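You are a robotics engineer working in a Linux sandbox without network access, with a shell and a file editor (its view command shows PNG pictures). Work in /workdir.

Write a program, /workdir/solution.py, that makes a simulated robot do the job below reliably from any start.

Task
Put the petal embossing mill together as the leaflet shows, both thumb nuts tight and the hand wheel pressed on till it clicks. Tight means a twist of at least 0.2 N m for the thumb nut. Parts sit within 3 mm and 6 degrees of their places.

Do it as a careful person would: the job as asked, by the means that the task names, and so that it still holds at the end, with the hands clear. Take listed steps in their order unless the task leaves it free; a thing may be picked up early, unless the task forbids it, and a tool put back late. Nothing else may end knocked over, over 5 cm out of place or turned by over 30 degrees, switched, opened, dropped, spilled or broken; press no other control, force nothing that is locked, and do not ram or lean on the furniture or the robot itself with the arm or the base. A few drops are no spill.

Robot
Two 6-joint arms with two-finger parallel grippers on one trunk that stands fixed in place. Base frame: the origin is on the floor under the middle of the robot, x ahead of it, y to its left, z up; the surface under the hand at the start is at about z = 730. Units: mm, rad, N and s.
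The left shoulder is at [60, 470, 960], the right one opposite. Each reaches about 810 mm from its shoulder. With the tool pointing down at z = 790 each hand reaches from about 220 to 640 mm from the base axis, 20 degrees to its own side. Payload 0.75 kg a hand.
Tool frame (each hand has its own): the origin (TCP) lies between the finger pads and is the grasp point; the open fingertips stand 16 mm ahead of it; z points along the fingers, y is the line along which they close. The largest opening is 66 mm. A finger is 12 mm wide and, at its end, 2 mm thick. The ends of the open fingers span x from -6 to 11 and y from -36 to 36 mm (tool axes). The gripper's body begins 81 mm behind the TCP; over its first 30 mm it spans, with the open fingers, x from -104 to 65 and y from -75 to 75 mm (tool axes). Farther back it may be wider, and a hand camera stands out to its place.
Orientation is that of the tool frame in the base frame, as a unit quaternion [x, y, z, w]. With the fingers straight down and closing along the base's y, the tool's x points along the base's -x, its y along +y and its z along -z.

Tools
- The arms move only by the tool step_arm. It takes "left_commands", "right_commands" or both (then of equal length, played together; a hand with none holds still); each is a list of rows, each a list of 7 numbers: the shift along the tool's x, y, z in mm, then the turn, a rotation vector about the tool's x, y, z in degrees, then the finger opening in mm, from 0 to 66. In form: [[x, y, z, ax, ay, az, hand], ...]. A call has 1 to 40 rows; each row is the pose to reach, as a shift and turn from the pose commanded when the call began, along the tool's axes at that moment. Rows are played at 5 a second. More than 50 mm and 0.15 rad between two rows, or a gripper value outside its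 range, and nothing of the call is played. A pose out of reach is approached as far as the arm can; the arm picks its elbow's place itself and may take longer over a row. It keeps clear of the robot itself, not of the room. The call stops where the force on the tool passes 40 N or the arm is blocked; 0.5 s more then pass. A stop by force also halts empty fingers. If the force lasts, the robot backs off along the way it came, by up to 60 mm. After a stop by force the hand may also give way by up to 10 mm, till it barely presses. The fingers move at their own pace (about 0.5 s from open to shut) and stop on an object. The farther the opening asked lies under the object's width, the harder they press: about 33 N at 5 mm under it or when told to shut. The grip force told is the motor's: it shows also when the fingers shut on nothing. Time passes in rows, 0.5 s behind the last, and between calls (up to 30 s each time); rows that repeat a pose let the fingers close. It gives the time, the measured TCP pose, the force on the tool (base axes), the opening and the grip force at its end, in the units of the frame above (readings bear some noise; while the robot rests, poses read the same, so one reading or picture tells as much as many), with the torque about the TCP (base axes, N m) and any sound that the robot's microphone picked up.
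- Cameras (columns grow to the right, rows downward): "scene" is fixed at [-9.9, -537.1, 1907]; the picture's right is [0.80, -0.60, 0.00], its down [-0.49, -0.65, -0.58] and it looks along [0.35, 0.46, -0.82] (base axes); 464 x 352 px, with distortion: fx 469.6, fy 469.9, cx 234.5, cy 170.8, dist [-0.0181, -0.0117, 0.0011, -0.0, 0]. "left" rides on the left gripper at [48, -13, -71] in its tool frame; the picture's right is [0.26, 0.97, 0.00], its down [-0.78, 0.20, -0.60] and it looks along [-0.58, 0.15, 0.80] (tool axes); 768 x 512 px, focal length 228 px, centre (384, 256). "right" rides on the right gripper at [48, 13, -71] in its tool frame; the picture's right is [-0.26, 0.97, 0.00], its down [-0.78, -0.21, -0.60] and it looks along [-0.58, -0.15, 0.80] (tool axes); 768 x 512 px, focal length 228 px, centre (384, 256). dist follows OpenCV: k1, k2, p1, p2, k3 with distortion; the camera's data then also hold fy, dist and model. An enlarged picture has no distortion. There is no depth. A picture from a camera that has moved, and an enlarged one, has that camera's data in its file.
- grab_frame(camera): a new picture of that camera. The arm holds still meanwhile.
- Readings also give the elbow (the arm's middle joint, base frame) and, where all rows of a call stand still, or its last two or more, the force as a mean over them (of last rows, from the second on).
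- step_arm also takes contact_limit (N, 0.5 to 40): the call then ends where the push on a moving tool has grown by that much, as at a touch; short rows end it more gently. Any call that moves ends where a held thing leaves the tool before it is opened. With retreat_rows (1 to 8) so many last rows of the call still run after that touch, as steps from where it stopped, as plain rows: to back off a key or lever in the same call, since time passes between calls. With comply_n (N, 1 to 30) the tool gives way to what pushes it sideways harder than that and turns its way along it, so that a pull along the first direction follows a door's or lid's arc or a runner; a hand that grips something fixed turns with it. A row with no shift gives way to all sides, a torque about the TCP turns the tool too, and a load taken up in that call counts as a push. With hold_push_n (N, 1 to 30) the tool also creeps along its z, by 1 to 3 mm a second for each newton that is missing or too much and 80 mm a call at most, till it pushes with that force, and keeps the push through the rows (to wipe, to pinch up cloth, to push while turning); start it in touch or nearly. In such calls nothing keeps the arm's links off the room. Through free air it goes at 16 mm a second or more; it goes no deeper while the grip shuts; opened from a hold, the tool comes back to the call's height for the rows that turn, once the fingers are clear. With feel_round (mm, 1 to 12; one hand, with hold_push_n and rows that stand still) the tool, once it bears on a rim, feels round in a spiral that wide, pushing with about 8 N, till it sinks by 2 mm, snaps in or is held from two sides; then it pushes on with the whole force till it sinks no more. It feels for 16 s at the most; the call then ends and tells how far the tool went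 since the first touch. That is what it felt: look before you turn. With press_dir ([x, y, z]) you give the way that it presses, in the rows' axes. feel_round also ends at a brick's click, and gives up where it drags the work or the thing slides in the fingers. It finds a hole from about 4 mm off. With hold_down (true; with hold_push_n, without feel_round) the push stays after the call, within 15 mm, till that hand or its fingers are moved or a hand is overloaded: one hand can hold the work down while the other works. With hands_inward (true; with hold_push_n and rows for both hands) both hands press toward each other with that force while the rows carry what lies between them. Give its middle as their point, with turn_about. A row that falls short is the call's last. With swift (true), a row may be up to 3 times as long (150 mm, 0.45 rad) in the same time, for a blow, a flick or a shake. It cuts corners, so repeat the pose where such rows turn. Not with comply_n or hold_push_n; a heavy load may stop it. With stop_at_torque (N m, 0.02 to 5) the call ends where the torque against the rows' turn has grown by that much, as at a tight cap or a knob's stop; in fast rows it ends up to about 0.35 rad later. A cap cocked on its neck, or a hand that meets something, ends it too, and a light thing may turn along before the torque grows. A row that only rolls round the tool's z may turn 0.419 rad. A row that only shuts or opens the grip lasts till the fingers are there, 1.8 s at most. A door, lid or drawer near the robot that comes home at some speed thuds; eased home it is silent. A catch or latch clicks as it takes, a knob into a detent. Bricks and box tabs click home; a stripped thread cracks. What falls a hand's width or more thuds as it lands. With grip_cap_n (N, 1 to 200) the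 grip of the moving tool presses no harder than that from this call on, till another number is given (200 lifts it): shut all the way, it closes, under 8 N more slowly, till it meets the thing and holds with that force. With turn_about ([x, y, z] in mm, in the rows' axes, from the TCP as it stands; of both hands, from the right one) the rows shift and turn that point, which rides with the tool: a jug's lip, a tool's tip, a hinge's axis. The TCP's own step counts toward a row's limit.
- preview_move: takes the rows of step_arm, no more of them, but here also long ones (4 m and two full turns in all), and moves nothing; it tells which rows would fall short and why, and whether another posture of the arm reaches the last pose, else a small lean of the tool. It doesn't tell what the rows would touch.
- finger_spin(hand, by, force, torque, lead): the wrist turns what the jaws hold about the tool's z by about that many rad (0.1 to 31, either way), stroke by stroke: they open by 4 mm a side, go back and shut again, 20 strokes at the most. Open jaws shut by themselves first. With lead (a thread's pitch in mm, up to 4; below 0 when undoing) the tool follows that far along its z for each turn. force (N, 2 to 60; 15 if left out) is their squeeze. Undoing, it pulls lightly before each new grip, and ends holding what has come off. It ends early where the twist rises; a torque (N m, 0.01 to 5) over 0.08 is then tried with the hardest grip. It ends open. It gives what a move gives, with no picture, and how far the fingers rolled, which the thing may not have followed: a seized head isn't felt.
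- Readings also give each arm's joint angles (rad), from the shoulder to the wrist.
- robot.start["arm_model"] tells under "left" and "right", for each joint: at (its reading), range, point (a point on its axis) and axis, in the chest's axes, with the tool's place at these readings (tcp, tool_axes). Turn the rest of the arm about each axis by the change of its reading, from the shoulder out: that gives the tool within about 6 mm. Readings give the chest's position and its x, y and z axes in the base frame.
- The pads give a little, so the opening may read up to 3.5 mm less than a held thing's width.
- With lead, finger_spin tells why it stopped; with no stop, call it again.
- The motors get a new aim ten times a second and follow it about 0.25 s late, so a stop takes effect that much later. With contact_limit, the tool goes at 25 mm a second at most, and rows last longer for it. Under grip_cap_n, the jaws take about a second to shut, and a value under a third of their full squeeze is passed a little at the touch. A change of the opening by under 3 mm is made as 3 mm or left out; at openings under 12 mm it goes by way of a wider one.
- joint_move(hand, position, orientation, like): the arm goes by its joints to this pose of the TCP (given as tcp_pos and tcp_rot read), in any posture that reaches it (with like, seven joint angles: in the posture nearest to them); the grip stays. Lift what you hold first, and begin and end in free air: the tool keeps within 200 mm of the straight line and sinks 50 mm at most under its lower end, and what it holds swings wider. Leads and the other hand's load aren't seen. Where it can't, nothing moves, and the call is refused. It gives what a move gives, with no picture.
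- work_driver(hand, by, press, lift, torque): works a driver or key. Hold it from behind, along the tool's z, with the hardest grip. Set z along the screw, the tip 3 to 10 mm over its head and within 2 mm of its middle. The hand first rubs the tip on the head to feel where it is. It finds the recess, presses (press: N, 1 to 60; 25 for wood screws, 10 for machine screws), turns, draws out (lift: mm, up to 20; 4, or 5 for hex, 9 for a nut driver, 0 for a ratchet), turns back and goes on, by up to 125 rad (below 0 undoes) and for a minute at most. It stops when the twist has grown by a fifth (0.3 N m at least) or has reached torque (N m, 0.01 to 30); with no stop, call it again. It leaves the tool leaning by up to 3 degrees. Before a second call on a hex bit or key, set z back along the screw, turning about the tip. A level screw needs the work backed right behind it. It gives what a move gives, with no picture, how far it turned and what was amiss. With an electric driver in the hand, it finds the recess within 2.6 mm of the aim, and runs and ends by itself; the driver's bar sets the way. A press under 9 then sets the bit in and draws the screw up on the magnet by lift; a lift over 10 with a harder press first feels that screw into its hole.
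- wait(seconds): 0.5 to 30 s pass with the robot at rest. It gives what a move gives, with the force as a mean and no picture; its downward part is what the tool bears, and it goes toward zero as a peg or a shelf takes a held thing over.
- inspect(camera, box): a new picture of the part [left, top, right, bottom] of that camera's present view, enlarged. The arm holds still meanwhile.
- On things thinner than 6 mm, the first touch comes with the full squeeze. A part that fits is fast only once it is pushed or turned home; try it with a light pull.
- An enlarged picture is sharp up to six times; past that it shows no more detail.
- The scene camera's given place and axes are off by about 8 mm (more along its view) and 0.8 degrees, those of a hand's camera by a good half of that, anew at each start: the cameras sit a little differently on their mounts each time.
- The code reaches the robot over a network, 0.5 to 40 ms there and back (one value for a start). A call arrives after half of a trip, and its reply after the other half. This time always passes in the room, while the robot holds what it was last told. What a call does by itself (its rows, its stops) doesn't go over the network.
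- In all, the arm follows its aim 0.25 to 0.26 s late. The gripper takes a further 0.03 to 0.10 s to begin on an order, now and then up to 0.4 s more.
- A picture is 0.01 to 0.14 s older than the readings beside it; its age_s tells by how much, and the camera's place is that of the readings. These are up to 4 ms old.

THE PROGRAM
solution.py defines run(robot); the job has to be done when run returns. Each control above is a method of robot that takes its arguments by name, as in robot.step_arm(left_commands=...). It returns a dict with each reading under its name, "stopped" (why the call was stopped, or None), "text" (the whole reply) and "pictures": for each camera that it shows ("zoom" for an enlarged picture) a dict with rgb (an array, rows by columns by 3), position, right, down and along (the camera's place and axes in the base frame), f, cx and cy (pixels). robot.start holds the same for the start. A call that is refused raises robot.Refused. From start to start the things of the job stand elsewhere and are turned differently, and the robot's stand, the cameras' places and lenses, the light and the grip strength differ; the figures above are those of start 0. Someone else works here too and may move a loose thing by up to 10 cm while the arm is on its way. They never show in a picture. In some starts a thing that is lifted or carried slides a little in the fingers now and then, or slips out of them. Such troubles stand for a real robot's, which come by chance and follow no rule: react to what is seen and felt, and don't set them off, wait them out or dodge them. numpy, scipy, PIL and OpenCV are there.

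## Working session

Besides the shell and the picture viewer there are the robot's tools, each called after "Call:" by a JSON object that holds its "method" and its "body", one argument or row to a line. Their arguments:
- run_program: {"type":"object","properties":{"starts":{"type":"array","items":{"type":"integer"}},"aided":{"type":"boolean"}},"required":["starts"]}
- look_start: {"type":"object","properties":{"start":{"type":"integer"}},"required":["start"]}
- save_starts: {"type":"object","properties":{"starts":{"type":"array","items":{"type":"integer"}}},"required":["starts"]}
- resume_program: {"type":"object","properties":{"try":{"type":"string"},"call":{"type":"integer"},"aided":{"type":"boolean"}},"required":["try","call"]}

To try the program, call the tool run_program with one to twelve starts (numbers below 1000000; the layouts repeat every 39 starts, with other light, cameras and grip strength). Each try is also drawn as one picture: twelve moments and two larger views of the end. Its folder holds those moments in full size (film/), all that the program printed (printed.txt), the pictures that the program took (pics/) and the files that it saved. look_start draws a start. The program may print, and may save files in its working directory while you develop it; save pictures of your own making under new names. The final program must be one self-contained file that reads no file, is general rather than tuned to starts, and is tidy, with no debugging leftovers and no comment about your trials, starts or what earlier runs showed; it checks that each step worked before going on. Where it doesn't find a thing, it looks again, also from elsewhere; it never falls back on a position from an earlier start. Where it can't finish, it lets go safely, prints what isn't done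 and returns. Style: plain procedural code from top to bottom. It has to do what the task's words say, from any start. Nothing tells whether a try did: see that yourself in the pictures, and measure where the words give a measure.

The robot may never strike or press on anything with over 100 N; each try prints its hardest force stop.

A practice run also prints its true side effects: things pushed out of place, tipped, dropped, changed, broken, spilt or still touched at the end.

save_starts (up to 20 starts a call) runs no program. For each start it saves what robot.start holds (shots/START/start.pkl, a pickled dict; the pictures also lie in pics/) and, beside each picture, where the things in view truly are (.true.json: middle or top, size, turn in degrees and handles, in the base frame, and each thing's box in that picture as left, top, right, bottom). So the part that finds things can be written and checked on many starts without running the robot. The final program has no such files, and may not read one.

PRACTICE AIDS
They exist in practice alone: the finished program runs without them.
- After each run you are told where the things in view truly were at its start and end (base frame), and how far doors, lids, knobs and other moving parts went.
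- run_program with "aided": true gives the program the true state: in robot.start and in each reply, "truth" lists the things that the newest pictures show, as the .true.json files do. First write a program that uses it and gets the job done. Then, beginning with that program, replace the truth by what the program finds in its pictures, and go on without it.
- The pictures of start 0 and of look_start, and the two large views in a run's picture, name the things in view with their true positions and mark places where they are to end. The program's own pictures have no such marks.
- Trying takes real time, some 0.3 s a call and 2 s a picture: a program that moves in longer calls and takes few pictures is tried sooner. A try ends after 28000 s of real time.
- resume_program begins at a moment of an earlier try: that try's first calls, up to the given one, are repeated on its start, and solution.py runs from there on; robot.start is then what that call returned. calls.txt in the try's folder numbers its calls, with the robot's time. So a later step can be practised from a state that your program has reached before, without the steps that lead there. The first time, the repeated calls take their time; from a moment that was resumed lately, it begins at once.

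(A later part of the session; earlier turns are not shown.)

```bash
cd /workdir && cat src/a_geom.py src/b_models.py
```

```text
"""Assembles the petal embossing mill with two arms, guided by the hand cameras.

Every part has an edge model that is fitted to the pictures. The frame serves as the
calibration target for the arms, a grasp search finds a way from where a part lies to
its seat, and the last millimetres are steered by seeing part and frame in one picture.
Mill coordinates: origin on the board under the rollers, x away from the feed socket,
y along the rollers away from the hand wheel. Units: mm, rad, N.
"""
from types import SimpleNamespace as Record

import cv2
import numpy as np
from scipy.spatial import ConvexHull
from scipy.spatial.transform import Rotation

DEG = np.pi / 180
X, Y, Z = np.eye(3)


class Trouble(Exception):
    """A step did not go as planned."""


# ---------------------------------------------------------------- poses

def unit(v):
    return np.asarray(v, float) / np.linalg.norm(v, axis=-1, keepdims=True)


def turn(v):
    """Rotation matrices from rotation vectors."""
    v = np.asarray(v, float)
    return Rotation.from_rotvec(v.reshape(-1, 3)).as_matrix().reshape(v.shape + (3,))


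def rotvec(R):
    return Rotation.from_matrix(R[..., :3, :3].reshape(-1, 3, 3)).as_rotvec().reshape(R.shape[:-2] + (3,))


def pose(R=np.eye(3), p=np.zeros(3)):
    T = np.zeros(np.broadcast_shapes(np.shape(R)[:-2], np.shape(p)[:-1]) + (4, 4))
    T[..., :3, :3], T[..., :3, 3], T[..., 3, 3] = R, p, 1
    return T


def shift(p):
    return pose(p=p)


def spin(v):
    return pose(turn(v))


def inv(T):
    R = T[..., :3, :3].swapaxes(-1, -2)
    return pose(R, -(R @ T[..., :3, 3:])[..., 0])


def carry(T, points):
    return np.asarray(points, float) @ T[..., :3, :3].swapaxes(-1, -2) + T[..., None, :3, 3]


def nudge(T, d, centre):
    """T turned by d[3:] about a centre and shifted by d[:3]."""
    R = turn(d[3:])
    return pose(R, centre - R @ centre + d[:3]) @ T


def gap(A, B):
    """The shift and turn that lead from pose A to pose B, in the axes they are given in."""
    return np.r_[B[:3, 3] - A[:3, 3], rotvec(B[:3, :3] @ A[:3, :3].T)]


def between(A, B, s):
    d, s = gap(A, B), np.asarray(s, float)[..., None]
    return pose(turn(s * d[3:]) @ A[:3, :3], A[:3, 3] + s * d[:3])


def align(a, b):
    """The shortest turn from direction a to direction b."""
    c = np.cross(a, b)
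    return turn(c / (np.linalg.norm(c) + 1e-12) * np.arctan2(np.linalg.norm(c), a @ b))


def pointing(yaw, tilt=0.0, roll=0.0):
    """Tool axes with the fingers down, leaning by tilt toward the compass direction yaw."""
    return turn(np.multiply.outer(yaw, Z)) @ turn(np.multiply.outer(np.pi - tilt, Y)) @ turn(np.multiply.outer(roll, Z))


# ---------------------------------------------------------------- arm kinematics

SIDE = {'left': 1, 'right': -1}
UPPER, FORE, HAND, KINK = 305.9, 300.0, 199.7, 0.1974
LIMIT_LOW = np.array([-3.03, -1.79, 0.3, -3.03, 0.04, -3.04])
LIMIT_HIGH = np.array([3.03, 1.215, 3.08, 3.03, 2.18, 3.04])
JOINT_LOW = LIMIT_LOW + [0.1, 0.1, 0.22, 0.1, 0.15, 0.1]
JOINT_HIGH = LIMIT_HIGH - [0.1, 0.03, 0.1, 0.1, 0.08, 0.1]
CAMERA_MOUNT = {'left': pose(turn(np.array([-31.16, -23.98, 72.4]) * DEG), [48.0, -12.6, -70.8]),
                'right': pose(turn(np.array([-25.69, -33.39, 100.79]) * DEG), [48.0, 12.9, -70.6])}


def shoulder(h):
    return np.array([60.0, 470.0 * SIDE[h], 960.0])


def links(h, q):
    """Joint axes, elbow, wrist and tool pose for joint angles q."""
    s, q = SIDE[h], np.moveaxis(np.asarray(q, float), -1, 0)[..., None]
    waist = turn(-s * q[0] * Z)
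    upper = waist @ turn((q[1] + KINK) * Y)
    fore = upper @ turn((q[2] - KINK) * Y) @ turn(-s * q[3] * Z)
    tool = fore @ turn(q[4] * Y) @ turn(-s * q[5] * Z)
    elbow = shoulder(h) + UPPER * upper[..., 2]
    wrist = elbow + FORE * fore[..., 2]
    axes = np.stack([-s * waist[..., 2], waist[..., 1], waist[..., 1], -s * fore[..., 2], fore[..., 1], -s * tool[..., 2]], -2)
    return axes, elbow, wrist, pose(tool, wrist + HAND * tool[..., 2])


def forward(h, q):
    return links(h, q)[3]


def lever_arms(h, q):
    """How the tool's position changes with each joint."""
    axes, elbow, wrist, T = links(h, q)
    return np.cross(axes, T[:3, 3] - np.array([shoulder(h), shoulder(h), elbow, elbow, wrist, wrist])).T


def backward(h, T):
    """Joint angles for tool poses; out of reach, the elbow comes out straight."""
    s = SIDE[h]
    w = T[..., :3, 3] - HAND * T[..., :3, 2] - shoulder(h)
    bend = np.arccos(np.clip(((w * w).sum(-1) - UPPER ** 2 - FORE ** 2) / (2 * UPPER * FORE), -1, 1))
    azimuth = np.arctan2(w[..., 1], w[..., 0])
    lean = np.arctan2(np.hypot(w[..., 0], w[..., 1]), w[..., 2]) - np.arctan2(FORE * np.sin(bend), UPPER + FORE * np.cos(bend))
    M = turn(np.multiply.outer(-lean - bend, Y)) @ turn(np.multiply.outer(-azimuth, Z)) @ T[..., :3, :3]
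    return np.stack([-s * azimuth, lean - KINK, bend + KINK, -s * np.arctan2(M[..., 1, 2], M[..., 0, 2]),
                     np.arccos(np.clip(M[..., 2, 2], -1, 1)), -s * np.arctan2(M[..., 2, 1], -M[..., 2, 0])], -1)


def weight_torques(h, q, load=0.0):
    """Torques (N m) that the arm's weight and a load (kg) put on the joints."""
    axes, elbow, wrist, T = links(h, q)
    base = shoulder(h) + 0 * elbow
    pivots = np.stack([base, base, elbow, elbow, wrist, wrist], -2)
    masses = [(0.8, (base + elbow) / 2, 2), (0.9, (elbow + wrist) / 2, 3), (1.0, wrist + 80 * T[..., :3, 2], 6), (load, T[..., :3, 3], 6)]
    return sum(-0.00981 * m * np.cross(axes, at[..., None, :] - pivots)[..., 2] * (np.arange(6) < n) for m, at, n in masses)


# ---------------------------------------------------------------- shapes, built from convex pieces

def box(x0, x1, y0, y1, z0, z1):
    return np.array([[x, y, z] for x in (x0, x1) for y in (y0, y1) for z in (z0, z1)], float)


def ring(r, z, n=32, x=0.0, y=0.0):
    a = np.arange(n) * 2 * np.pi / n
    return np.c_[x + r * np.cos(a), y + r * np.sin(a), np.full(n, float(z))]


def lathe(profile, n=32, x=0.0, y=0.0):
    return np.vstack([ring(r, z, n, x, y) for r, z in profile])


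def prism(outline, axis, a, b):
    return np.vstack([np.insert(np.array(outline, float), axis, v, axis=1) for v in (a, b)])


def along_y(points):
    return points[:, [0, 2, 1]]


def distance(model, points):
    """How far points lie outside a shape; below zero inside it."""
    return np.maximum.reduceat(points @ model.planes[:, :3].T + model.planes[:, 3], model.first, axis=1).min(1)


def solid(pieces):
    planes = [np.unique(ConvexHull(P).equations.round(5), axis=0) for P in pieces]
    corners = np.vstack(pieces)
    low, high = corners.min(0), corners.max(0)
    return Record(pieces=pieces, planes=np.vstack(planes), first=np.cumsum([0] + [len(p) for p in planes[:-1]]),
                  corners=corners, low=low, high=high, centre=(low + high) / 2,
                  radius=np.linalg.norm(corners - (low + high) / 2, axis=1).max())


def shape(pieces, holes=(), step=1.5):
    """A solid with samples along its edges. Shallow edges count only where they form the outline."""
    model, rows = solid(pieces), []
    for P in pieces:
        hull = ConvexHull(P)
        for i, neighbours in enumerate(hull.neighbors):
            for corner, j in enumerate(neighbours):
                n1, n2 = hull.equations[i, :3], hull.equations[j, :3]
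                a, b = P[np.delete(hull.simplices[i], corner)]
                length = np.linalg.norm(b - a)
                if j > i and n1 @ n2 < 0.9999 and length > 0.3:
                    n = max(1, round(length / step))
                    rest = np.r_[(b - a) / length, n1, n2, n1 @ n2 > np.cos(20 * DEG), length / n]
                    rows.append(np.c_[a + np.outer((np.arange(n) + 0.5) / n, b - a), np.tile(rest, (n, 1))])
    E = np.vstack(rows)
    u, v = E[:, 6:9], np.cross(E[:, 3:6], E[:, 6:9])
    inside = sum(distance(model, E[:, :3] + 0.12 * (np.cos(a) * u + np.sin(a) * v)) < 0
                 for a in (np.arange(24) + 0.5) * np.pi / 12)
    E = E[(inside < 23) & ((inside != 12) | (E[:, 12] > 0))]
    for rim, normal in holes:
        chord = rim - np.roll(rim, 1, 0)
        rest = np.tile(np.r_[normal, normal, 0], (len(rim), 1))
        E = np.vstack([E, np.c_[rim - chord / 2, unit(chord), rest, np.linalg.norm(chord, axis=1)]])
    model.at, model.tangent, model.n1, model.n2 = E[:, :3], E[:, 3:6], E[:, 6:9], E[:, 9:12]
    model.shallow, model.length = E[:, 12] > 0, E[:, 13]
    model.skin = model.at[np.unique(np.round(model.at / 6), axis=0, return_index=True)[1]]
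    return model


CHEEK_Y, STUD_X, CHEEK_TOP, STUD_TOP = 62.1, 19.0, 116.1, 135.0


def frame_shape():
    arc = np.arange(0, 91, 15) * DEG
    corner = np.array([[np.cos(u) * np.cos(v), np.sin(u) * np.cos(v), np.sin(v)] for u in arc[::6] for v in arc])
    pieces = [np.vstack([[-14, 0, 7.85] + s * ([61.4, 73.4, 5.25] + 2.6 * corner) for s in box(-1, 1, -1, 1, -1, 1)])]
    for s in (1, -1):
        y0, y1 = s * (CHEEK_Y - 6), s * (CHEEK_Y + 6)
        pieces.append(box(-28, 28, y0, y1, 15.7, 52.9))
        for u in (1, -1):
            pieces.append(box(u * 5.4, u * 28, y0, y1, 52.9, 64.4))
            pieces.append(np.vstack([box(u * 10.05, u * 28, y0, y1, 64.4, 113),
                                     box(u * 12, u * 28, y0 + s * 1.45, y1 - s * 1.45, CHEEK_TOP, CHEEK_TOP)]))
        pieces.append(lathe([(2.9, CHEEK_TOP), (2.9, STUD_TOP - 0.8), (2.1, STUD_TOP)], 24, s * STUD_X, s * CHEEK_Y))
        wall = np.array([[0, 15.7], [0, 59.9], [-0.2, 59.9], [-4.06, 57.7], [-4.06, 15.7]])
        pieces.append(prism((wall + [8.35, 0]) * [s, 1] - [56.2, 0], 1, -14.45, 14.45))
        pieces.append(prism((wall + [14.45, 0]) * [s, 1], 0, -64.55, -47.85))
    return shape(pieces, step=2)


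def block_shape(height, notch=None):
    pieces = [prism([[s * 9.55, 0], [s * 9.55, height], [s * 6.4, height], [s * 6.4, 2.5], [s * 7.9, 0]], 0, u * 9.7, u * 14.1)
              for s in (1, -1) for u in (1, -1)]
    pieces.append(box(-9.7, 9.7, -9.55, 9.55, 0, notch or height))
    if notch:
        pieces += [prism([[u * 9.7, notch], [u * 5.38, notch], [u * 5.38, height - 2], [u * 6.9, height], [u * 9.7, height]],
                         1, -9.55, 9.55) for u in (1, -1)]
    return shape(pieces, step=1)


def roller_shape(radius, bevel, collar, long_end=None):
    pieces = [lathe([(radius - bevel, -35), (radius, -35 + bevel), (radius, 35 - bevel), (radius - bevel, 35)], 36)]
    for s, end in ((1, 73), (-1, long_end or 73)):
        pieces.append(lathe([(8, s * 35), (8, s * (collar - 0.5)), (7.5, s * collar)], 24))
        pieces.append(lathe([(5, s * collar), (5, s * (end - 1)), (4, s * end)], 24))
    if long_end:
        pieces.append(lathe([(7, -74), (7, -77)], 24))
    return shape([along_y(P) for P in pieces], step=2)


def nut_shape():
    return shape([lathe([(12.6, 5), (13.2, 5.6), (13.2, 14.4), (12.6, 15)]), lathe([(7, 0), (7, 5)])],
                 [(ring(3.35, 15, 24), Z), (ring(3.35, 0, 24), -Z)], step=1)


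def wheel_shape():
    return shape([along_y(lathe([(25.3, -31), (27.1, -29), (27.1, -18.2), (25.3, -16.2)], 48)),
                  along_y(lathe([(10, -16.2), (10, -0.8), (9.2, 0)]))], [(along_y(ring(r, 0, 24)), Y) for r in (6.8,)])


def feed_shape():
    return shape([box(-25.3, 25.3, -29, 29, 30.9, 35.5), box(-4.15, 4.15, -10, 10, 0, 30.9)]
                 + [box(-25.3, 25.3, s * 27.6, s * 29, 35.5, 44) for s in (1, -1)])


def bridge_shape():
    return shape([box(-28, 28, -76, 76, 0, 8)],
                 [(ring(4, z, 24, s * STUD_X, s * CHEEK_Y), n) for s in (1, -1) for z, n in ((8, Z), (0, -Z))], step=2)


# ---------------------------------------------------------------- the gripper, in tool axes

PAD = np.array([3.5, 0, 9.0])
FINGER = [np.array([[-0.7, 0, 14.1], [9.3, 0, 14.4], [-0.7, 1.6, 14.1], [9.3, 1.6, 14.4],
                    [-20, 5.4, -40], [19.9, 5.4, -40], [-20, 25.8, -40], [19.9, 25.8, -40]]),
          box(-21, 31, 5.4, 27, -81, -40)]
BODY = [box(-22, 32, -75, 75, -112, -81), box(36, 67, -30, 30, -92, -62), box(-108, -58, -24, 24, -135, -94),
        box(-60, 36, -30, 30, -200, -108)]


def finger_shape(opening, pieces=1):
    return shape([(P + [0, opening / 2 - 0.1, 0]) * [1, s, 1] for s in (1, -1) for P in FINGER[:pieces]], step=1.2)


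def gripper(opening, body_pieces):
    return solid([(P + [0, opening / 2, 0]) * [1, s, 1] for s in (1, -1) for P in FINGER] + BODY[:body_pieces])


def surface(corners, step):
    """Points spread over a piece whose eight corners are given as two rectangles."""
    counts = [int(np.ceil(np.abs(corners[k::2 * k] - corners[::2 * k]).max() / step)) + 1 for k in (4, 2, 1)]
    grid = np.stack(np.meshgrid(*[np.linspace(0, 1, n) for n in counts]), -1).reshape(-1, 3)
    grid = grid[((grid == 0) | (grid == 1)).any(1)]
    weights = np.prod([np.where(box(0, 1, 0, 1, 0, 1)[:, k], grid[:, k:k + 1], 1 - grid[:, k:k + 1]) for k in range(3)], 0)
    return weights @ corners


def finger_slice(z0, z1):
    ends = [FINGER[0][:4] + (FINGER[0][4:] - FINGER[0][:4]) * (14.2 - z) / 54.2 for z in (z0, z1)]
    return np.vstack(ends)


FINGER_SKIN = np.vstack([surface(finger_slice(15.5, -8), 4), surface(finger_slice(-13, -40), 9), surface(FINGER[1], 14)])
BODY_SKIN = np.vstack([surface(P, 21) for P in BODY])


def hand_skin(opening):
    """Points on the hand, and the room that each of them should have to spare."""
    finger = FINGER_SKIN + [0, opening / 2, 0]
    points = np.vstack([finger, finger * [1, -1, 1], BODY_SKIN])
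    return points, np.interp(points[:, 2], [-85, -40, 0], [7, 2.5, 0])


# ---------------------------------------------------------------- the parts

def turns_about(axis, n):
    return spin(np.outer(np.arange(n) * 2 * np.pi / n, axis))


def grasps(model, pinches):
    """Tool poses in the part's axes for pinches (point, closing axis, width, cost), from all sides."""
    poses, widths, costs = [], [], []
    for point, axis, width, cost in pinches:
        for way in (axis, -axis):
            across = np.roll(axis, 1)
            G = pose(np.c_[np.cross(way, across), way, across], point) @ turns_about(Y, 48) @ shift(-PAD)
            points, spare = hand_skin(width + 5)
            room = (distance(model, carry(G, points).reshape(-1, 3)).reshape(len(G), -1) - spare).min(1)
            G = G[room > 1]
            poses.append(G)
            widths += [width] * len(G)
            costs += [cost] * len(G)
    return np.concatenate(poses), np.array(widths), np.array(costs, float)


def resting(model, downs):
    """Poses in which the part lies on the plane z = 0, one for each face nearest to the given directions."""
    faces = ConvexHull(model.corners).equations
    chosen = [faces[np.argmax(faces[:, :3] @ unit(d))] for d in downs]
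    poses = [pose(align(f[:3] + 1e-7 * X, -Z), [0, 0, -f[3]]) for f in chosen]
    return np.array([shift(-carry(T, [model.centre])[0] * [1, 1, 0]) @ T for T in poses])


def kind(name, model, colours, same, downs, pinches, entry, gate, axis=0 * X, steady=1, way=-Z, lifted=0.0, mass=0.03,
         twin=None, crisp=1.0):
    """What is known of a part: its looks, the turns that leave it the same, how it lies and how it is held.

    It goes into its seat along way: entry mm before the seat it is still clear of the mill, and from gate mm
    on it must be in line. A round part has an axis. So many of its rests are steady enough to lay it down in.
    On its holder it lies lifted mm high. Turned end over end about the point twin, it looks almost the same.
    crisp tells how well its edges show.
    """
    G, widths, costs = grasps(model, pinches)
    return Record(name=name, model=model, colours=colours, same=same, rests=resting(model, downs), grasps=G, widths=widths,
                  costs=costs, entry=entry, gate=gate, axis=axis, steady=steady, way=way, lifted=lifted, mass=mass, crisp=crisp,
                  twins=[] if twin is None else [nudge(np.eye(4), np.r_[0, 0, 0, np.pi * X], np.array(twin))])


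def part_kinds():
    half = turns_about(Z, 2)
    round_y = turns_about(Y, 24)
    roller_pinches = [([0, y, 0], X, 33.2, abs(y) / 12) for y in (0, -12, 12)]
    sides = [-Z, Y, X, Z]
    kinds = [
        kind('rubber roller', roller_shape(16.7, 1, 55, 92), ('dark', 'pale'), round_y, [-Z], roller_pinches, 66, 17, Y,
             lifted=7, mass=0.15, twin=[0, 0, 0]),
        kind('bearing block', block_shape(33, 22.4), ('pale',), half, sides,
             [([0, 0, 16], Y, 19.1, 0), ([0, 0, 17], X, 28.2, 0.6), ([0, 0, 25], X, 28.2, 0.7), ([0, 7, 16.5], Z, 33, 1.5),
              ([0, -7, 16.5], Z, 33, 1.5)], 50, 53, steady=3, twin=[0, 0, 16.5]),
        kind('brass roller', roller_shape(16.4, 0.3, 51.7), ('gold', 'pale'), np.concatenate([round_y, half[1] @ round_y]),
             [-Z], roller_pinches, 30, 15, Y, lifted=7, mass=0.3),
        kind('pressure block', block_shape(16), ('red',), half, sides,
             [([0, 0, 11.5], Y, 19.1, 0), ([0, 0, 10], X, 28.2, 0.6), ([0, 0, 8], Y, 19.1, 0.8), ([0, 0, 8], Z, 16, 1)],
             17, 20, steady=3, twin=[0, 0, 8]),
        kind('bridge plate', bridge_shape(), ('pale',), half, [-Z],
             [([0, y, 4.5], X, 56, abs(y) / 15) for y in (0, -15, 15)] + [([0, 0, 7.5], X, 56, 2)], 19, 23, lifted=10, mass=0.15),
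        kind('thumb nut', nut_shape(), ('gold',), turns_about(Z, 24), [-Z, Z, X], [([0, 0, 11], Y, 26.2, 0)], 11, 15, Z,
             steady=3, mass=0.05),
        kind('hand wheel', wheel_shape(), ('dark',), round_y, [-Y, -Z, Y - 0.9 * Z],
             [([0, -23.6, 0], X, 54.4, 0), ([0, -23.6, 20], Y, 14.8, 0.8)], 16, 20, Y, way=Y, lifted=7, mass=0.08, crisp=0.78),
        kind('feed table', feed_shape(), ('pale',), half, [-Z, X - 0.7 * Z, Y - 0.7 * Z, Z],
             [([x, 0, 37.5], Y, 58, abs(x) / 20) for x in (0, -10)] + [([0, 0, 34.5], X, 50.6, 0.8)], 31, 35, mass=0.08)]
    return {k.name: k for k in kinds}


SEATS = [('rubber roller', [0, 0, 57.9]),
         ('bearing block', [0, CHEEK_Y, 66.4]), ('bearing block', [0, -CHEEK_Y, 66.4]),
         ('brass roller', [0, 0, 93.8]),
         ('pressure block', [0, CHEEK_Y, 99.4]), ('pressure block', [0, -CHEEK_Y, 99.4]),
         ('bridge plate', [0, 0, CHEEK_TOP]),
         ('thumb nut', [STUD_X, CHEEK_Y, CHEEK_TOP + 8]), ('thumb nut', [-STUD_X, -CHEEK_Y, CHEEK_TOP + 8]),
         ('hand wheel', [0, -77, 57.9]),
         ('feed table', [-56.2, 0, 29.0])]
```

```bash
cd /workdir && cat src/c_vision.py src/d_motion.py
```

```text
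# ---------------------------------------------------------------- fitting shapes to pictures

def view(picture, camera):
    smooth = cv2.GaussianBlur(np.sqrt(picture['rgb'].astype(np.float32) + 8) * 16, (0, 0), 0.8)
    return Record(rgb=picture['rgb'], smooth=smooth, size=np.array(smooth.shape[1::-1]), f=picture['f'],
                  c=np.array([picture['cx'], picture['cy']]) - 0.5, camera=camera, eye=camera[:3, 3], maps={})


def project(V, points):
    x = (points - V.eye) @ V.camera[:3, :3]
    return V.f * x[:, :2] / np.maximum(x[:, 2:], 1) + V.c, x


def on_plane(V, pixels, z):
    """Where the rays through pixels meet a level plane."""
    rays = np.c_[(np.reshape(pixels, (-1, 2)) - V.c) / V.f, np.ones(np.size(pixels) // 2)] @ V.camera[:3, :3].T
    return V.eye + rays * (z - V.eye[2]) / np.minimum(rays[:, 2:], -1e-3)


def hidden(model, T, eye, points, grow):
    """Which points a shape hides from the eye."""
    eye, points = carry(inv(T), [eye])[0], carry(inv(T), points)
    rays = unit(points - eye)
    near = np.flatnonzero(np.linalg.norm(np.cross(rays, model.centre - eye), axis=1) < model.radius + 3)
    normals, offsets = model.planes[:, :3], model.planes[:, 3] - grow
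    a, b = points[near] @ normals.T + offsets, normals @ eye + offsets
    t = a / (a - b + 1e-9)
    enter = np.maximum.reduceat(np.where(a > 0, np.where(b > 0, 2, t), 0), model.first, axis=1)
    leave = np.minimum.reduceat(np.where((b > 0) & (a <= 0), t, 1), model.first, axis=1)
    result = np.zeros(len(points), bool)
    result[near] = (enter < leave).any(1)
    return result


def visible(V, model, T, others, most=1200):
    """The edge samples of a shape that should show in a view. others lists the (shape, pose) that may hide them."""
    to_eye = carry(inv(T), [V.eye])[0] - model.at
    a, b = (to_eye * model.n1).sum(1), (to_eye * model.n2).sum(1)
    points = carry(T, model.at)
    pixels, x = project(V, points)
    i = np.flatnonzero(np.where(model.shallow, a * b < 0, np.maximum(a, b) > 0) & (x[:, 2] > 15)
                       & (pixels > 3).all(1) & (pixels < V.size - 4).all(1))
    i = i[::len(i) // most + 1]
    for other, U, grow in [(model, T, -0.05)] + [(m, U, 0.7) for m, U in others]:
        i = i[~hidden(other, U, V.eye, points[i], grow)]
    return i


def traces(V, model, T, i):
    """Edge samples in space and in the picture, with their normals and lengths there."""
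    points = carry(T, model.at[i])
    pixels, x = project(V, points)
    along = project(V, points + 0.1 * model.tangent[i] @ T[:3, :3].T)[0] - pixels
    length = np.linalg.norm(along, axis=1) + 1e-9
    return points, x, pixels, along[:, ::-1] * [-1, 1] / length[:, None], 10 * length * model.length[i]


def edges_across(V, pixels, normals, reach):
    """Offsets and strengths of the picture's edges along each normal."""
    s = np.arange(-reach - 1, reach + 2)
    grids = [(pixels + k * normals[:, ::-1] * [1, -1])[:, None] + s[:, None] * normals[:, None] for k in (-1.5, 0, 1.5)]
    profile = sum(cv2.remap(V.smooth, g.astype(np.float32), None, cv2.INTER_LINEAR, borderMode=cv2.BORDER_REPLICATE) for g in grids) / 3
    slope = np.linalg.norm(profile[:, 2:] - profile[:, :-2], axis=2) / 2
    before, here, after = slope[:, :-2], slope[:, 1:-1], slope[:, 2:]
    peak = (here >= before) & (here > after)
    where = s[2:-2] + np.where(peak, 0.5 * (before - after) / np.minimum(before - 2 * here + after, -1e-6), 0)
    return where, peak * here ** 2 / (here ** 2 + 16) * np.clip(here - 1, 0, 1)


def belief(T, shifts, turns, axes=np.eye(3)):
    """A pose with its uncertainty: mm and degrees along the given axes."""
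    weights = [axes * np.broadcast_to(sd, 3) ** -2.0 @ axes.T for sd in (np.array(shifts, float), np.array(turns) * DEG)]
    return Record(T=T, weight=np.block([[weights[0], np.zeros((3, 3))], [np.zeros((3, 3)), weights[1]]]))


def refine(views, model, T, prior, others, widths=(6, 4, 2.5, 1.5, 1.2)):
    """Pull a shape's edges onto those of the pictures. The score is the share of edges found;
    the evidence also grows with their number.
    """
    for width in widths:
        centre, rows = carry(T, [model.centre])[0], []
        for V in views:
            i = visible(V, model, T, others)
            if len(i) > 5:
                points, x, pixels, n, length = traces(V, model, T, i)
                g = (V.f / x[:, 2:] * np.c_[n, -(n * x[:, :2]).sum(1) / x[:, 2]]) @ V.camera[:3, :3].T
                rows.append((np.c_[g, np.cross(points - centre, g)], length, *edges_across(V, pixels, n, int(3 * width + 2))))
        if not rows:
            return Record(T=T, score=0.0, evidence=0.0, weight=prior.weight)
        J, length, where, strength = map(np.concatenate, zip(*rows))
        drift, d = gap(prior.T @ shift(model.centre), T @ shift(model.centre)), np.zeros(6)
        for _ in range(6):
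            match = strength * np.exp(-(where - (J @ d)[:, None]) ** 2 / (2 * width ** 2))
            total = match.sum(1)
            k = np.minimum(length, 8) / 8 * total / (total + 0.15) * 0.3 / width ** 2
            weight = J.T @ (k[:, None] * J) + prior.weight
            d = np.linalg.solve(weight, J.T @ (k * (match * where).sum(1) / (total + 1e-9)) - prior.weight @ drift)
        T = nudge(T, d, centre)
    return Record(T=T, score=match.max(1) @ length / length.sum(), evidence=(match.max(1) - 0.4) @ length, weight=weight)


def edge_maps(V, scale):
    """Edge strength for twelve directions, in a reduced picture."""
    if scale not in V.maps:
        small = cv2.resize(V.smooth, None, fx=1 / scale, fy=1 / scale, interpolation=cv2.INTER_AREA)
        gx, gy = cv2.Sobel(small, -1, 1, 0) / 8, cv2.Sobel(small, -1, 0, 1) / 8
        xx, yy, xy = (gx * gx).sum(2), (gy * gy).sum(2), (gx * gy).sum(2)
        angle, strength = np.arctan2(2 * xy, xx - yy), (xx + yy) / (xx + yy + 25)
        maps = [strength * np.maximum(np.cos(angle - k * np.pi / 6), 0) ** 2 for k in range(12)]
        V.maps[scale] = np.array([np.pad(cv2.GaussianBlur(m, (0, 0), 0.9), 1) for m in maps], np.float32)
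    return V.maps[scale]


def sweep(V, model, poses, reach, others, keep=3):
    """Slide each pose over the picture by up to reach mm; gives the poses that match best."""
    found, scale = [], None
    for T in poses:
        i = visible(V, model, T, others, 350)
        if len(i) < 12:
            continue
        points, x, pixels, n, length = traces(V, model, T, i)
        middle = x.mean(0)
        scale = scale or int(np.clip(round(max(reach, 6) * V.f / middle[2] / 11), 1, 8))
        maps, steps = edge_maps(V, scale), min(int(reach * V.f / middle[2] / scale) + 1, 20)
        s = np.arange(-steps, steps + 1)
        j = np.searchsorted(np.cumsum(length), np.linspace(0, length.sum(), 150, endpoint=False))
        direction = np.round(np.arctan2(n[j, 1], n[j, 0]) * 12 / np.pi).astype(int) % 12
        u, v = np.round((pixels[j] + 0.5) / scale + 0.5).astype(int).T[:, :, None, None]
        votes = maps[direction[:, None, None], np.clip(v + s[:, None], 0, maps.shape[1] - 1),
                     np.clip(u + s, 0, maps.shape[2] - 1)].mean(0)
        for row, column in np.argwhere((votes == cv2.dilate(votes, np.ones((5, 5)))) & (votes > 0.88 * votes.max()))[:3]:
            ray = unit(middle / middle[2] + np.array([s[column], s[row], 0]) * scale / V.f)
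            found.append((votes[row, column], shift(V.camera[:3, :3] @ (ray * np.linalg.norm(middle) - middle)) @ T))
    return [T for _, T in sorted(found, key=lambda f: -f[0])[:keep]]


def silhouette(V, shapes, grow=0):
    mask = np.zeros(V.size[::-1], np.uint8)
    for model, T in shapes:
        for P in model.pieces:
            pixels, x = project(V, carry(T, P))
            if (x[:, 2] > 1).sum() > 2 and x[:, 2].min() > -25:
                cv2.fillConvexPoly(mask, cv2.convexHull(np.clip(pixels, -9000, 9000).round().astype(np.int32)), 1)
    return (cv2.dilate(mask, np.ones((2 * grow + 1,) * 2)) if grow else mask) > 0


def chroma(rgb):
    light = np.log(cv2.GaussianBlur(rgb.astype(np.float32), (0, 0), 0.8) + 6)
    return np.dstack([light[..., 0] - light[..., 1], light[..., 2] - light[..., 1], light.max(2)])


def board_tint(rgb, otherwise):
    tint = chroma(rgb)[::3, ::3]
    purple = (tint[..., 1] > 0.08) & (np.abs(tint[..., 0] - 0.15) < 0.25) & (tint[..., 2] > 4)
    return np.median(tint[purple], 0) if purple.mean() > 0.03 else otherwise


def colours(V):
    """Masks of the colours that matter, judged against the purple of the board."""
    if 'colours' not in V.maps:
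        red, blue, light = np.moveaxis(chroma(V.rgb) - board_tint(V.rgb, V.tint), 2, 0)
        grey = (red + 0.2 * blue < -0.075) & (red > -0.3) & (blue < -0.16) & (blue > -0.55)
        gold = (red < 0.45) & ((blue < -1.02) | ((blue < -0.7) & (red < 0)))
        n, glare = cv2.connectedComponents(cv2.dilate((V.rgb.min(2) > 225).astype(np.uint8), np.ones((5, 5))))
        gold |= (glare > 0) & (np.bincount(glare[gold], minlength=n) > 2 * np.sqrt(np.bincount(glare.ravel(), minlength=n)))[glare]
        V.maps['colours'] = dict(
            teal=red < -0.35, red=(red > 0.45) & (blue > -0.9), gold=gold, pale=grey & (light > -0.45),
            dark=(light < -0.5) & (np.abs(red + 0.05) < 0.2) & (blue > -0.5) & (grey | (light < -0.8)),
            wood=(blue < -0.42) & (red > 0.03) & (red < 0.45) & ~gold, board=(blue > -0.13) & (np.abs(red) < 0.15) & (light > -0.8))
    return V.maps['colours']


def coverage(V, model, T, names, others):
    """How much of a shape's outline has its colours, how much of a rim round it has them too, and how much is in view."""
    whole = silhouette(V, [(model, T)])
    depth = np.linalg.norm(carry(T, [model.centre])[0] - V.eye)
    probes = carry(T, model.centre + 0.9 * (model.skin[::len(model.skin) // 40 + 1] - model.centre))
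    clear = ~silhouette(V, [(m, U) for m, U in others if hidden(m, U, V.eye, probes, 0).any()], 2)
    mask = np.any([colours(V)[n] for n in names], 0)
    rim = cv2.dilate(whole.astype(np.uint8), np.ones((2 * int(3 * V.f / depth) + 3,) * 2)).astype(bool) & ~whole & clear
    inside = whole & clear
    return mask[inside].sum() / (inside.sum() + 1), mask[rim].sum() / (rim.sum() + 1), inside.sum() / (whole.sum() + 1)


# ---------------------------------------------------------------- what the robot knows

W = Record()
TABLE_Z, BOARD_THICKNESS, WIDE_OPEN = 730.0, 9.0, 66.0
STAND = solid([box(-300, 182, -640, 640, 780, 836)] + [lathe([(85, 836), (70, 1000)], 8, 60, 470 * s) for s in (1, -1)])


def camera_pose(h, q, offsets):
    return forward(h, q + offsets[:6]) @ pose(turn(offsets[9:]), offsets[6:9]) @ W.arms[h].mount


def offsets_of(h, state=None):
    """The calibration of an arm: six joint offsets, then the shift and turn of its hand."""
    return (W.state if state is None else state)[:12] if h == 'left' else (W.state if state is None else state)[12:24]


def frame_pose(state=None):
    state = W.state if state is None else state
    return pose(turn(state[27] * Z), state[24:27])


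def tool_pose(h, q=None):
    offsets = offsets_of(h)
    return forward(h, (W.arms[h].q if q is None else q) + offsets[:6]) @ pose(turn(offsets[9:]), offsets[6:9])


def joints_for(h, T):
    offsets = offsets_of(h)
    return backward(h, T @ inv(pose(turn(offsets[9:]), offsets[6:9]))) - offsets[:6]


def in_reach(q):
    return ((q > JOINT_LOW) & (q < JOINT_HIGH)).all(-1)


def seated_shapes():
    return [(t.kind.model, frame_pose() @ t.seat) for t in W.things if t.seat is not None]


def loose_shapes(skip=None):
    return [(t.kind.model, t.T) for t in W.things if t.seat is None and t is not skip and not any(t is a.held for a in W.arms.values())]


def mill_shapes():
    return [(W.frame, frame_pose())] + seated_shapes() if W.frame_known else []


def obstacles(skip=None):
    return W.fixed + W.holders + mill_shapes() + loose_shapes(skip)


def clearance(points, spare, shapes, far=25.0):
    """For each row of points, the least room to the shapes, up to far."""
    room = np.full(len(points), far)
    spare = np.broadcast_to(spare, points.shape[1])
    row_low, row_high = points.min(1), points.max(1)
    for model, T in shapes:
        corners = carry(T, box(*np.c_[model.low, model.high].ravel()))
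        low, high = corners.min(0) - far, corners.max(0) + far
        rows = np.flatnonzero(((row_high > low) & (row_low < high)).all(1))
        r, c = np.nonzero(((points[rows] > low) & (points[rows] < high)).all(2))
        for k in range(0, len(r), 20000):
            i, j = rows[r[k:k + 20000]], c[k:k + 20000]
            np.minimum.at(room, i, distance(model, carry(inv(T), points[i, j])) - spare[j])
    return room


def hand_room(h, q, opening, shapes):
    """The room that hand and forearm have in the postures q. The thin studs are tested against the hand's body."""
    points, spare = hand_skin(opening)
    _, elbow, wrist, _ = links(h, q + offsets_of(h)[:6])
    T = tool_pose(h, q)
    forearm = wrist[:, None] + np.linspace(0, 0.5, 5)[:, None] * (elbow - wrist)[:, None] - 38 * Z
    room = clearance(np.concatenate([carry(T, points), forearm], 1), np.r_[spare, np.full(5, 15)], shapes)
    if any(model is W.frame for model, _ in shapes):
        studs = carry(inv(T) @ frame_pose(), np.array([[s * STUD_X, s * CHEEK_Y, STUD_TOP - 3] for s in (1, -1)]))
        room = np.minimum(room, distance(gripper(opening, 4), studs.reshape(-1, 3)).reshape(-1, 2).min(1) - 6)
    return room


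def free_room(h, q, opening, shapes):
    """The room that the hand has together with what it holds."""
    arm = W.arms[h]
    room = hand_room(h, q, opening, shapes)
    if arm.held:
        room = np.minimum(room, clearance(carry(tool_pose(h, q) @ arm.grip, arm.held.kind.model.skin), 0, shapes))
    return room


# ---------------------------------------------------------------- moving

DROOP = np.array([0, -0.17, -0.04, -1.0, -0.8, 0]) * DEG
FRICTION = np.array([0.11, 0.6, 0.31, 0.15, 0.07, 0.13]) * DEG
FRICTION_BY_LOAD = np.array([0, 0.066, 0, 0, 0, 0]) * DEG
RUN_UP = np.array([0.2, 0.7, 0.5, 0.3, 0.5, 0.3]) * DEG


def take_in(reply):
    """Note the readings of a reply. The coarse joint angles are sharpened by the tool's position."""
    for h, arm in W.arms.items():
        q = np.delete(reply[h + '_joint angles'], 2)
        J = lever_arms(h, q)
        arm.q = q + J.T @ np.linalg.solve(J @ J.T + 350 ** 2 * np.eye(3), reply[h + '_tcp_pos'] - forward(h, q)[:3, 3])
        arm.opening, arm.force = reply[h + '_opening'], np.array(reply[h + '_ft_force'])
    W.reply = reply #D
    return reply


def lead(h, q, way):
    """How far the aim must lie from q for the soft joints to stop there when they come from the given sides."""
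    arm = W.arms[h]
    torques = weight_torques(h, q, arm.held.kind.mass if arm.held else 0.0)
    return DROOP * torques + way * (FRICTION + FRICTION_BY_LOAD * np.abs(torques)) + np.where(way > 0, *arm.trim)


def command(h, aim):
    """Send the joints to an aim. This is the more exact way to move, and it leaves the aim known."""
    T = forward(h, aim)
    try:
        reply = W.robot.joint_move(hand=h, position=T[:3, 3].tolist(), like=np.insert(aim, 2, 0).tolist(),
                                   orientation=Rotation.from_matrix(T[:3, :3]).as_quat().tolist())
    except W.robot.Refused as refusal:
        raise Trouble(f'the {h} arm cannot move so: {refusal}')
    W.arms[h].aim = aim
    return take_in(reply)


def anchor(h):
    """Let the arm rest where it stands."""
    arm = W.arms[h]
    arm.goal = arm.q
    command(h, arm.q + (lead(h, arm.q, np.ones(6)) + lead(h, arm.q, -np.ones(6))) / 2)


def check_stop(h, reply):
    if reply['stopped']:
        log('stopped', reply['text']) #D
        anchor(h)
        raise Trouble(f'the {h} arm was stopped: {reply["stopped"]}')


def step(h, q, way, learn=0.0):
    """A short move to the posture q, each joint going the given way. The allowance learns this share of the miss."""
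    arm = W.arms[h]
    arm.goal, arm.way = q, way
    check_stop(h, command(h, q + lead(h, q, way)))
    note_drive(h, learn) #D
    J = lever_arms(h, q) * FRICTION ** 0.5
    miss = 0.25 * (q - arm.q) + 0.75 * FRICTION ** 0.5 * (np.linalg.pinv(J) @ lever_arms(h, q) @ (q - arm.q))
    arm.trim = np.clip(arm.trim + learn * np.clip(miss, -0.6 * DEG, 0.6 * DEG) * np.array([way > 0, way < 0]), -0.9 * DEG, 0.9 * DEG)


def drive(h, path, **options):
    """Take the arm through the postures of path, one a row, making up for droop and friction."""
    arm = W.arms[h]
    aims, last, moved = [arm.aim], arm.q, np.zeros(6, bool)
    for q in path:
        going = np.abs(q - last) > 0.02 * DEG
        arm.way, last, moved = np.where(going, np.sign(q - last), arm.way), np.where(going, q, last), moved | going
        aim = np.where(moved, last + lead(h, last, arm.way), arm.aim)
        row = gap(forward(h, aims[-1]), forward(h, aim))
        n = int(max(np.linalg.norm(row[:3]) / 46, np.linalg.norm(row[3:]) / 0.14)) + 1
        aims += list(np.linspace(aims[-1], aim, n + 1)[1:])
    for k in range(1, len(aims), 40):
        steps = inv(forward(h, arm.aim)) @ forward(h, np.array(aims[k:k + 40]))
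        rows = np.c_[steps[:, :3, 3], rotvec(steps) / DEG, np.full(len(steps), arm.fingers)]
        reply = take_in(W.robot.step_arm(**{h + '_commands': rows.tolist()}, **options))
        arm.aim, arm.goal = aims[k:k + 40][-1], last
        check_stop(h, reply)
    return reply


def path_length(h, q):
    T = forward(h, q)
    turns = np.linalg.norm(rotvec(inv(T[:-1]) @ T[1:]), axis=1)
    steps = np.max([np.linalg.norm(np.diff(T[:, :3, 3], axis=0), axis=1), 270 * turns, 200 * np.abs(np.diff(q, axis=0)).max(1)], 0)
    return np.r_[0, np.cumsum(steps)]


def follow(h, q, speed, **options):
    """Go along a finely spaced path at up to speed mm a row, starting and ending gently."""
    s, marks = path_length(h, q), [0.0]
    while marks[-1] < s[-1]:
        marks.append(marks[-1] + min(speed, 1.2 + 1.5 * marks[-1], 8 + 0.8 * (s[-1] - marks[-1])))
    marks = s[-1] * (1 - np.array(marks[-2::-1] or [0]) / (marks[-1] + 1e-9))
    return drive(h, np.array([np.interp(marks, s, joint) for joint in q.T]).T, **options)


def line(h, A, B, n=15):
    """Postures along a straight line between two tool poses."""
    q = joints_for(h, between(A, B, np.linspace(0, 1, n)))
    if not ((q > LIMIT_LOW) & (q < LIMIT_HIGH))[1:].all() or np.abs(np.diff(q, axis=0)).max() > 0.5:
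        raise Trouble(f'the {h} arm cannot reach there')
    return q


def glide(h, T, speed=12, **options):
    return follow(h, line(h, tool_pose(h), T), speed, **options)


def arrive(h, T, way, within):
    """Bring the tool to within so many mm of the line through T along way, with every joint ready to go on along it."""
    if np.linalg.norm(gap(tool_pose(h), T)[:3]) > 16:
        glide(h, shift(-6 * way) @ T)
    q, beyond = line(h, T, shift(8 * way) @ T, 2)
    sides = np.where(beyond >= q, 1, -1)
    for attempt in range(6):
        run_up = q - sides * RUN_UP
        back = np.where(np.abs(run_up - W.arms[h].q) > 0.1 * DEG, np.sign(run_up - W.arms[h].q), -sides)
        step(h, run_up, back, 0.6 * (attempt > 0))
        step(h, q, sides, 0.6 if attempt > 1 else 0.9)
        miss = gap(tool_pose(h), T)
        log('   arrive', miss[:3], miss[3:] / DEG) #D
        if np.linalg.norm(np.cross(miss[:3], way)) < within * (1 + attempt / 7) and abs(miss[:3] @ way) < 1 + within:
            break


def advance(h, offset):
    """Go on from the last goal by a short offset. Gives how far the tool then lags behind."""
    arm = W.arms[h]
    end = shift(offset) @ tool_pose(h, arm.goal)
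    before, q = line(h, shift(-unit(offset)) @ end, end, 2)
    way = np.where(np.abs(q - before) > 0.02 * DEG, np.sign(q - before), arm.way)
    aim = arm.aim + q - arm.goal + lead(h, q, way) - lead(h, arm.goal, arm.way)
    arm.goal, arm.way = q, way
    check_stop(h, command(h, aim))
    note_drive(h, 0) #D
    log('   advance', offset, 'miss', gap(tool_pose(h), end)[:3], gap(tool_pose(h), end)[3:] / DEG, 'force', arm.force) #D
    return gap(tool_pose(h), end)[:3] @ unit(offset)


def set_fingers(h, opening, **options):
    W.arms[h].fingers = float(np.clip(opening, 0, WIDE_OPEN))
    return drive(h, [W.arms[h].q] * 2, **options)


def route(h, goal):
    """A path to the posture goal that keeps clear of everything known, lifted no higher than need be."""
    start, opening = W.arms[h].q, max(W.arms[h].opening, W.arms[h].fingers)

    def lifted(q, height):
        raised = np.clip(joints_for(h, shift(height * Z) @ tool_pose(h, q)), JOINT_LOW, JOINT_HIGH)
        return raised if np.abs(raised - q).max() < 1.2 else q - [0, height / 500, 0, 0, 0, 0]

    heights = (0, 35, 80, 140, 220)
    ways = [[start, lifted(start, a), lifted((start + goal) / 2, m), lifted(goal, b), goal]
            for a in heights for b in heights for m in {(a + b) / 2, max(a, b) + 70}]
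    paths = [np.vstack([np.linspace(p, q, int(np.abs(q - p).max() / 0.03) + 1, endpoint=False) for p, q in zip(w, w[1:])] + [goal])
             for w in ways]
    shapes = obstacles() + W.leaflet + W.unseen
    ends, best = free_room(h, np.array([start, goal]), opening, shapes), (-np.inf, None)
    for path, s in sorted(((p, path_length(h, p)) for p in paths), key=lambda c: c[1][-1]):
        need = np.minimum(18, np.minimum(ends[0] + 0.15 * s, ends[1] + 0.15 * (s[-1] - s)) - 1.5)
        margin = (free_room(h, path, opening, shapes) - need).min()
        if margin > best[0]:
            best = margin, path
        if margin > 0:
            break
    if best[0] < -5:
        raise Trouble(f'the {h} arm has no free way')
    return best[1]


def home(h):
    return joints_for(h, pose(pointing(0.0, 0.2), [340, 445 * SIDE[h], 1010]))


def travel(h, goal, alone=True):
    """Take the arm to a posture. The other arm gets out of the way first, unless it has work there."""
    other = W.arms[h].other
    if alone and np.abs(W.arms[other].q - home(other)).max() > 0.2:
        follow(other, route(other, home(other)), 40)
    if np.abs(goal - W.arms[h].q).max() > 0.003:
        follow(h, route(h, goal), 30 if W.arms[h].held else 40)
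```

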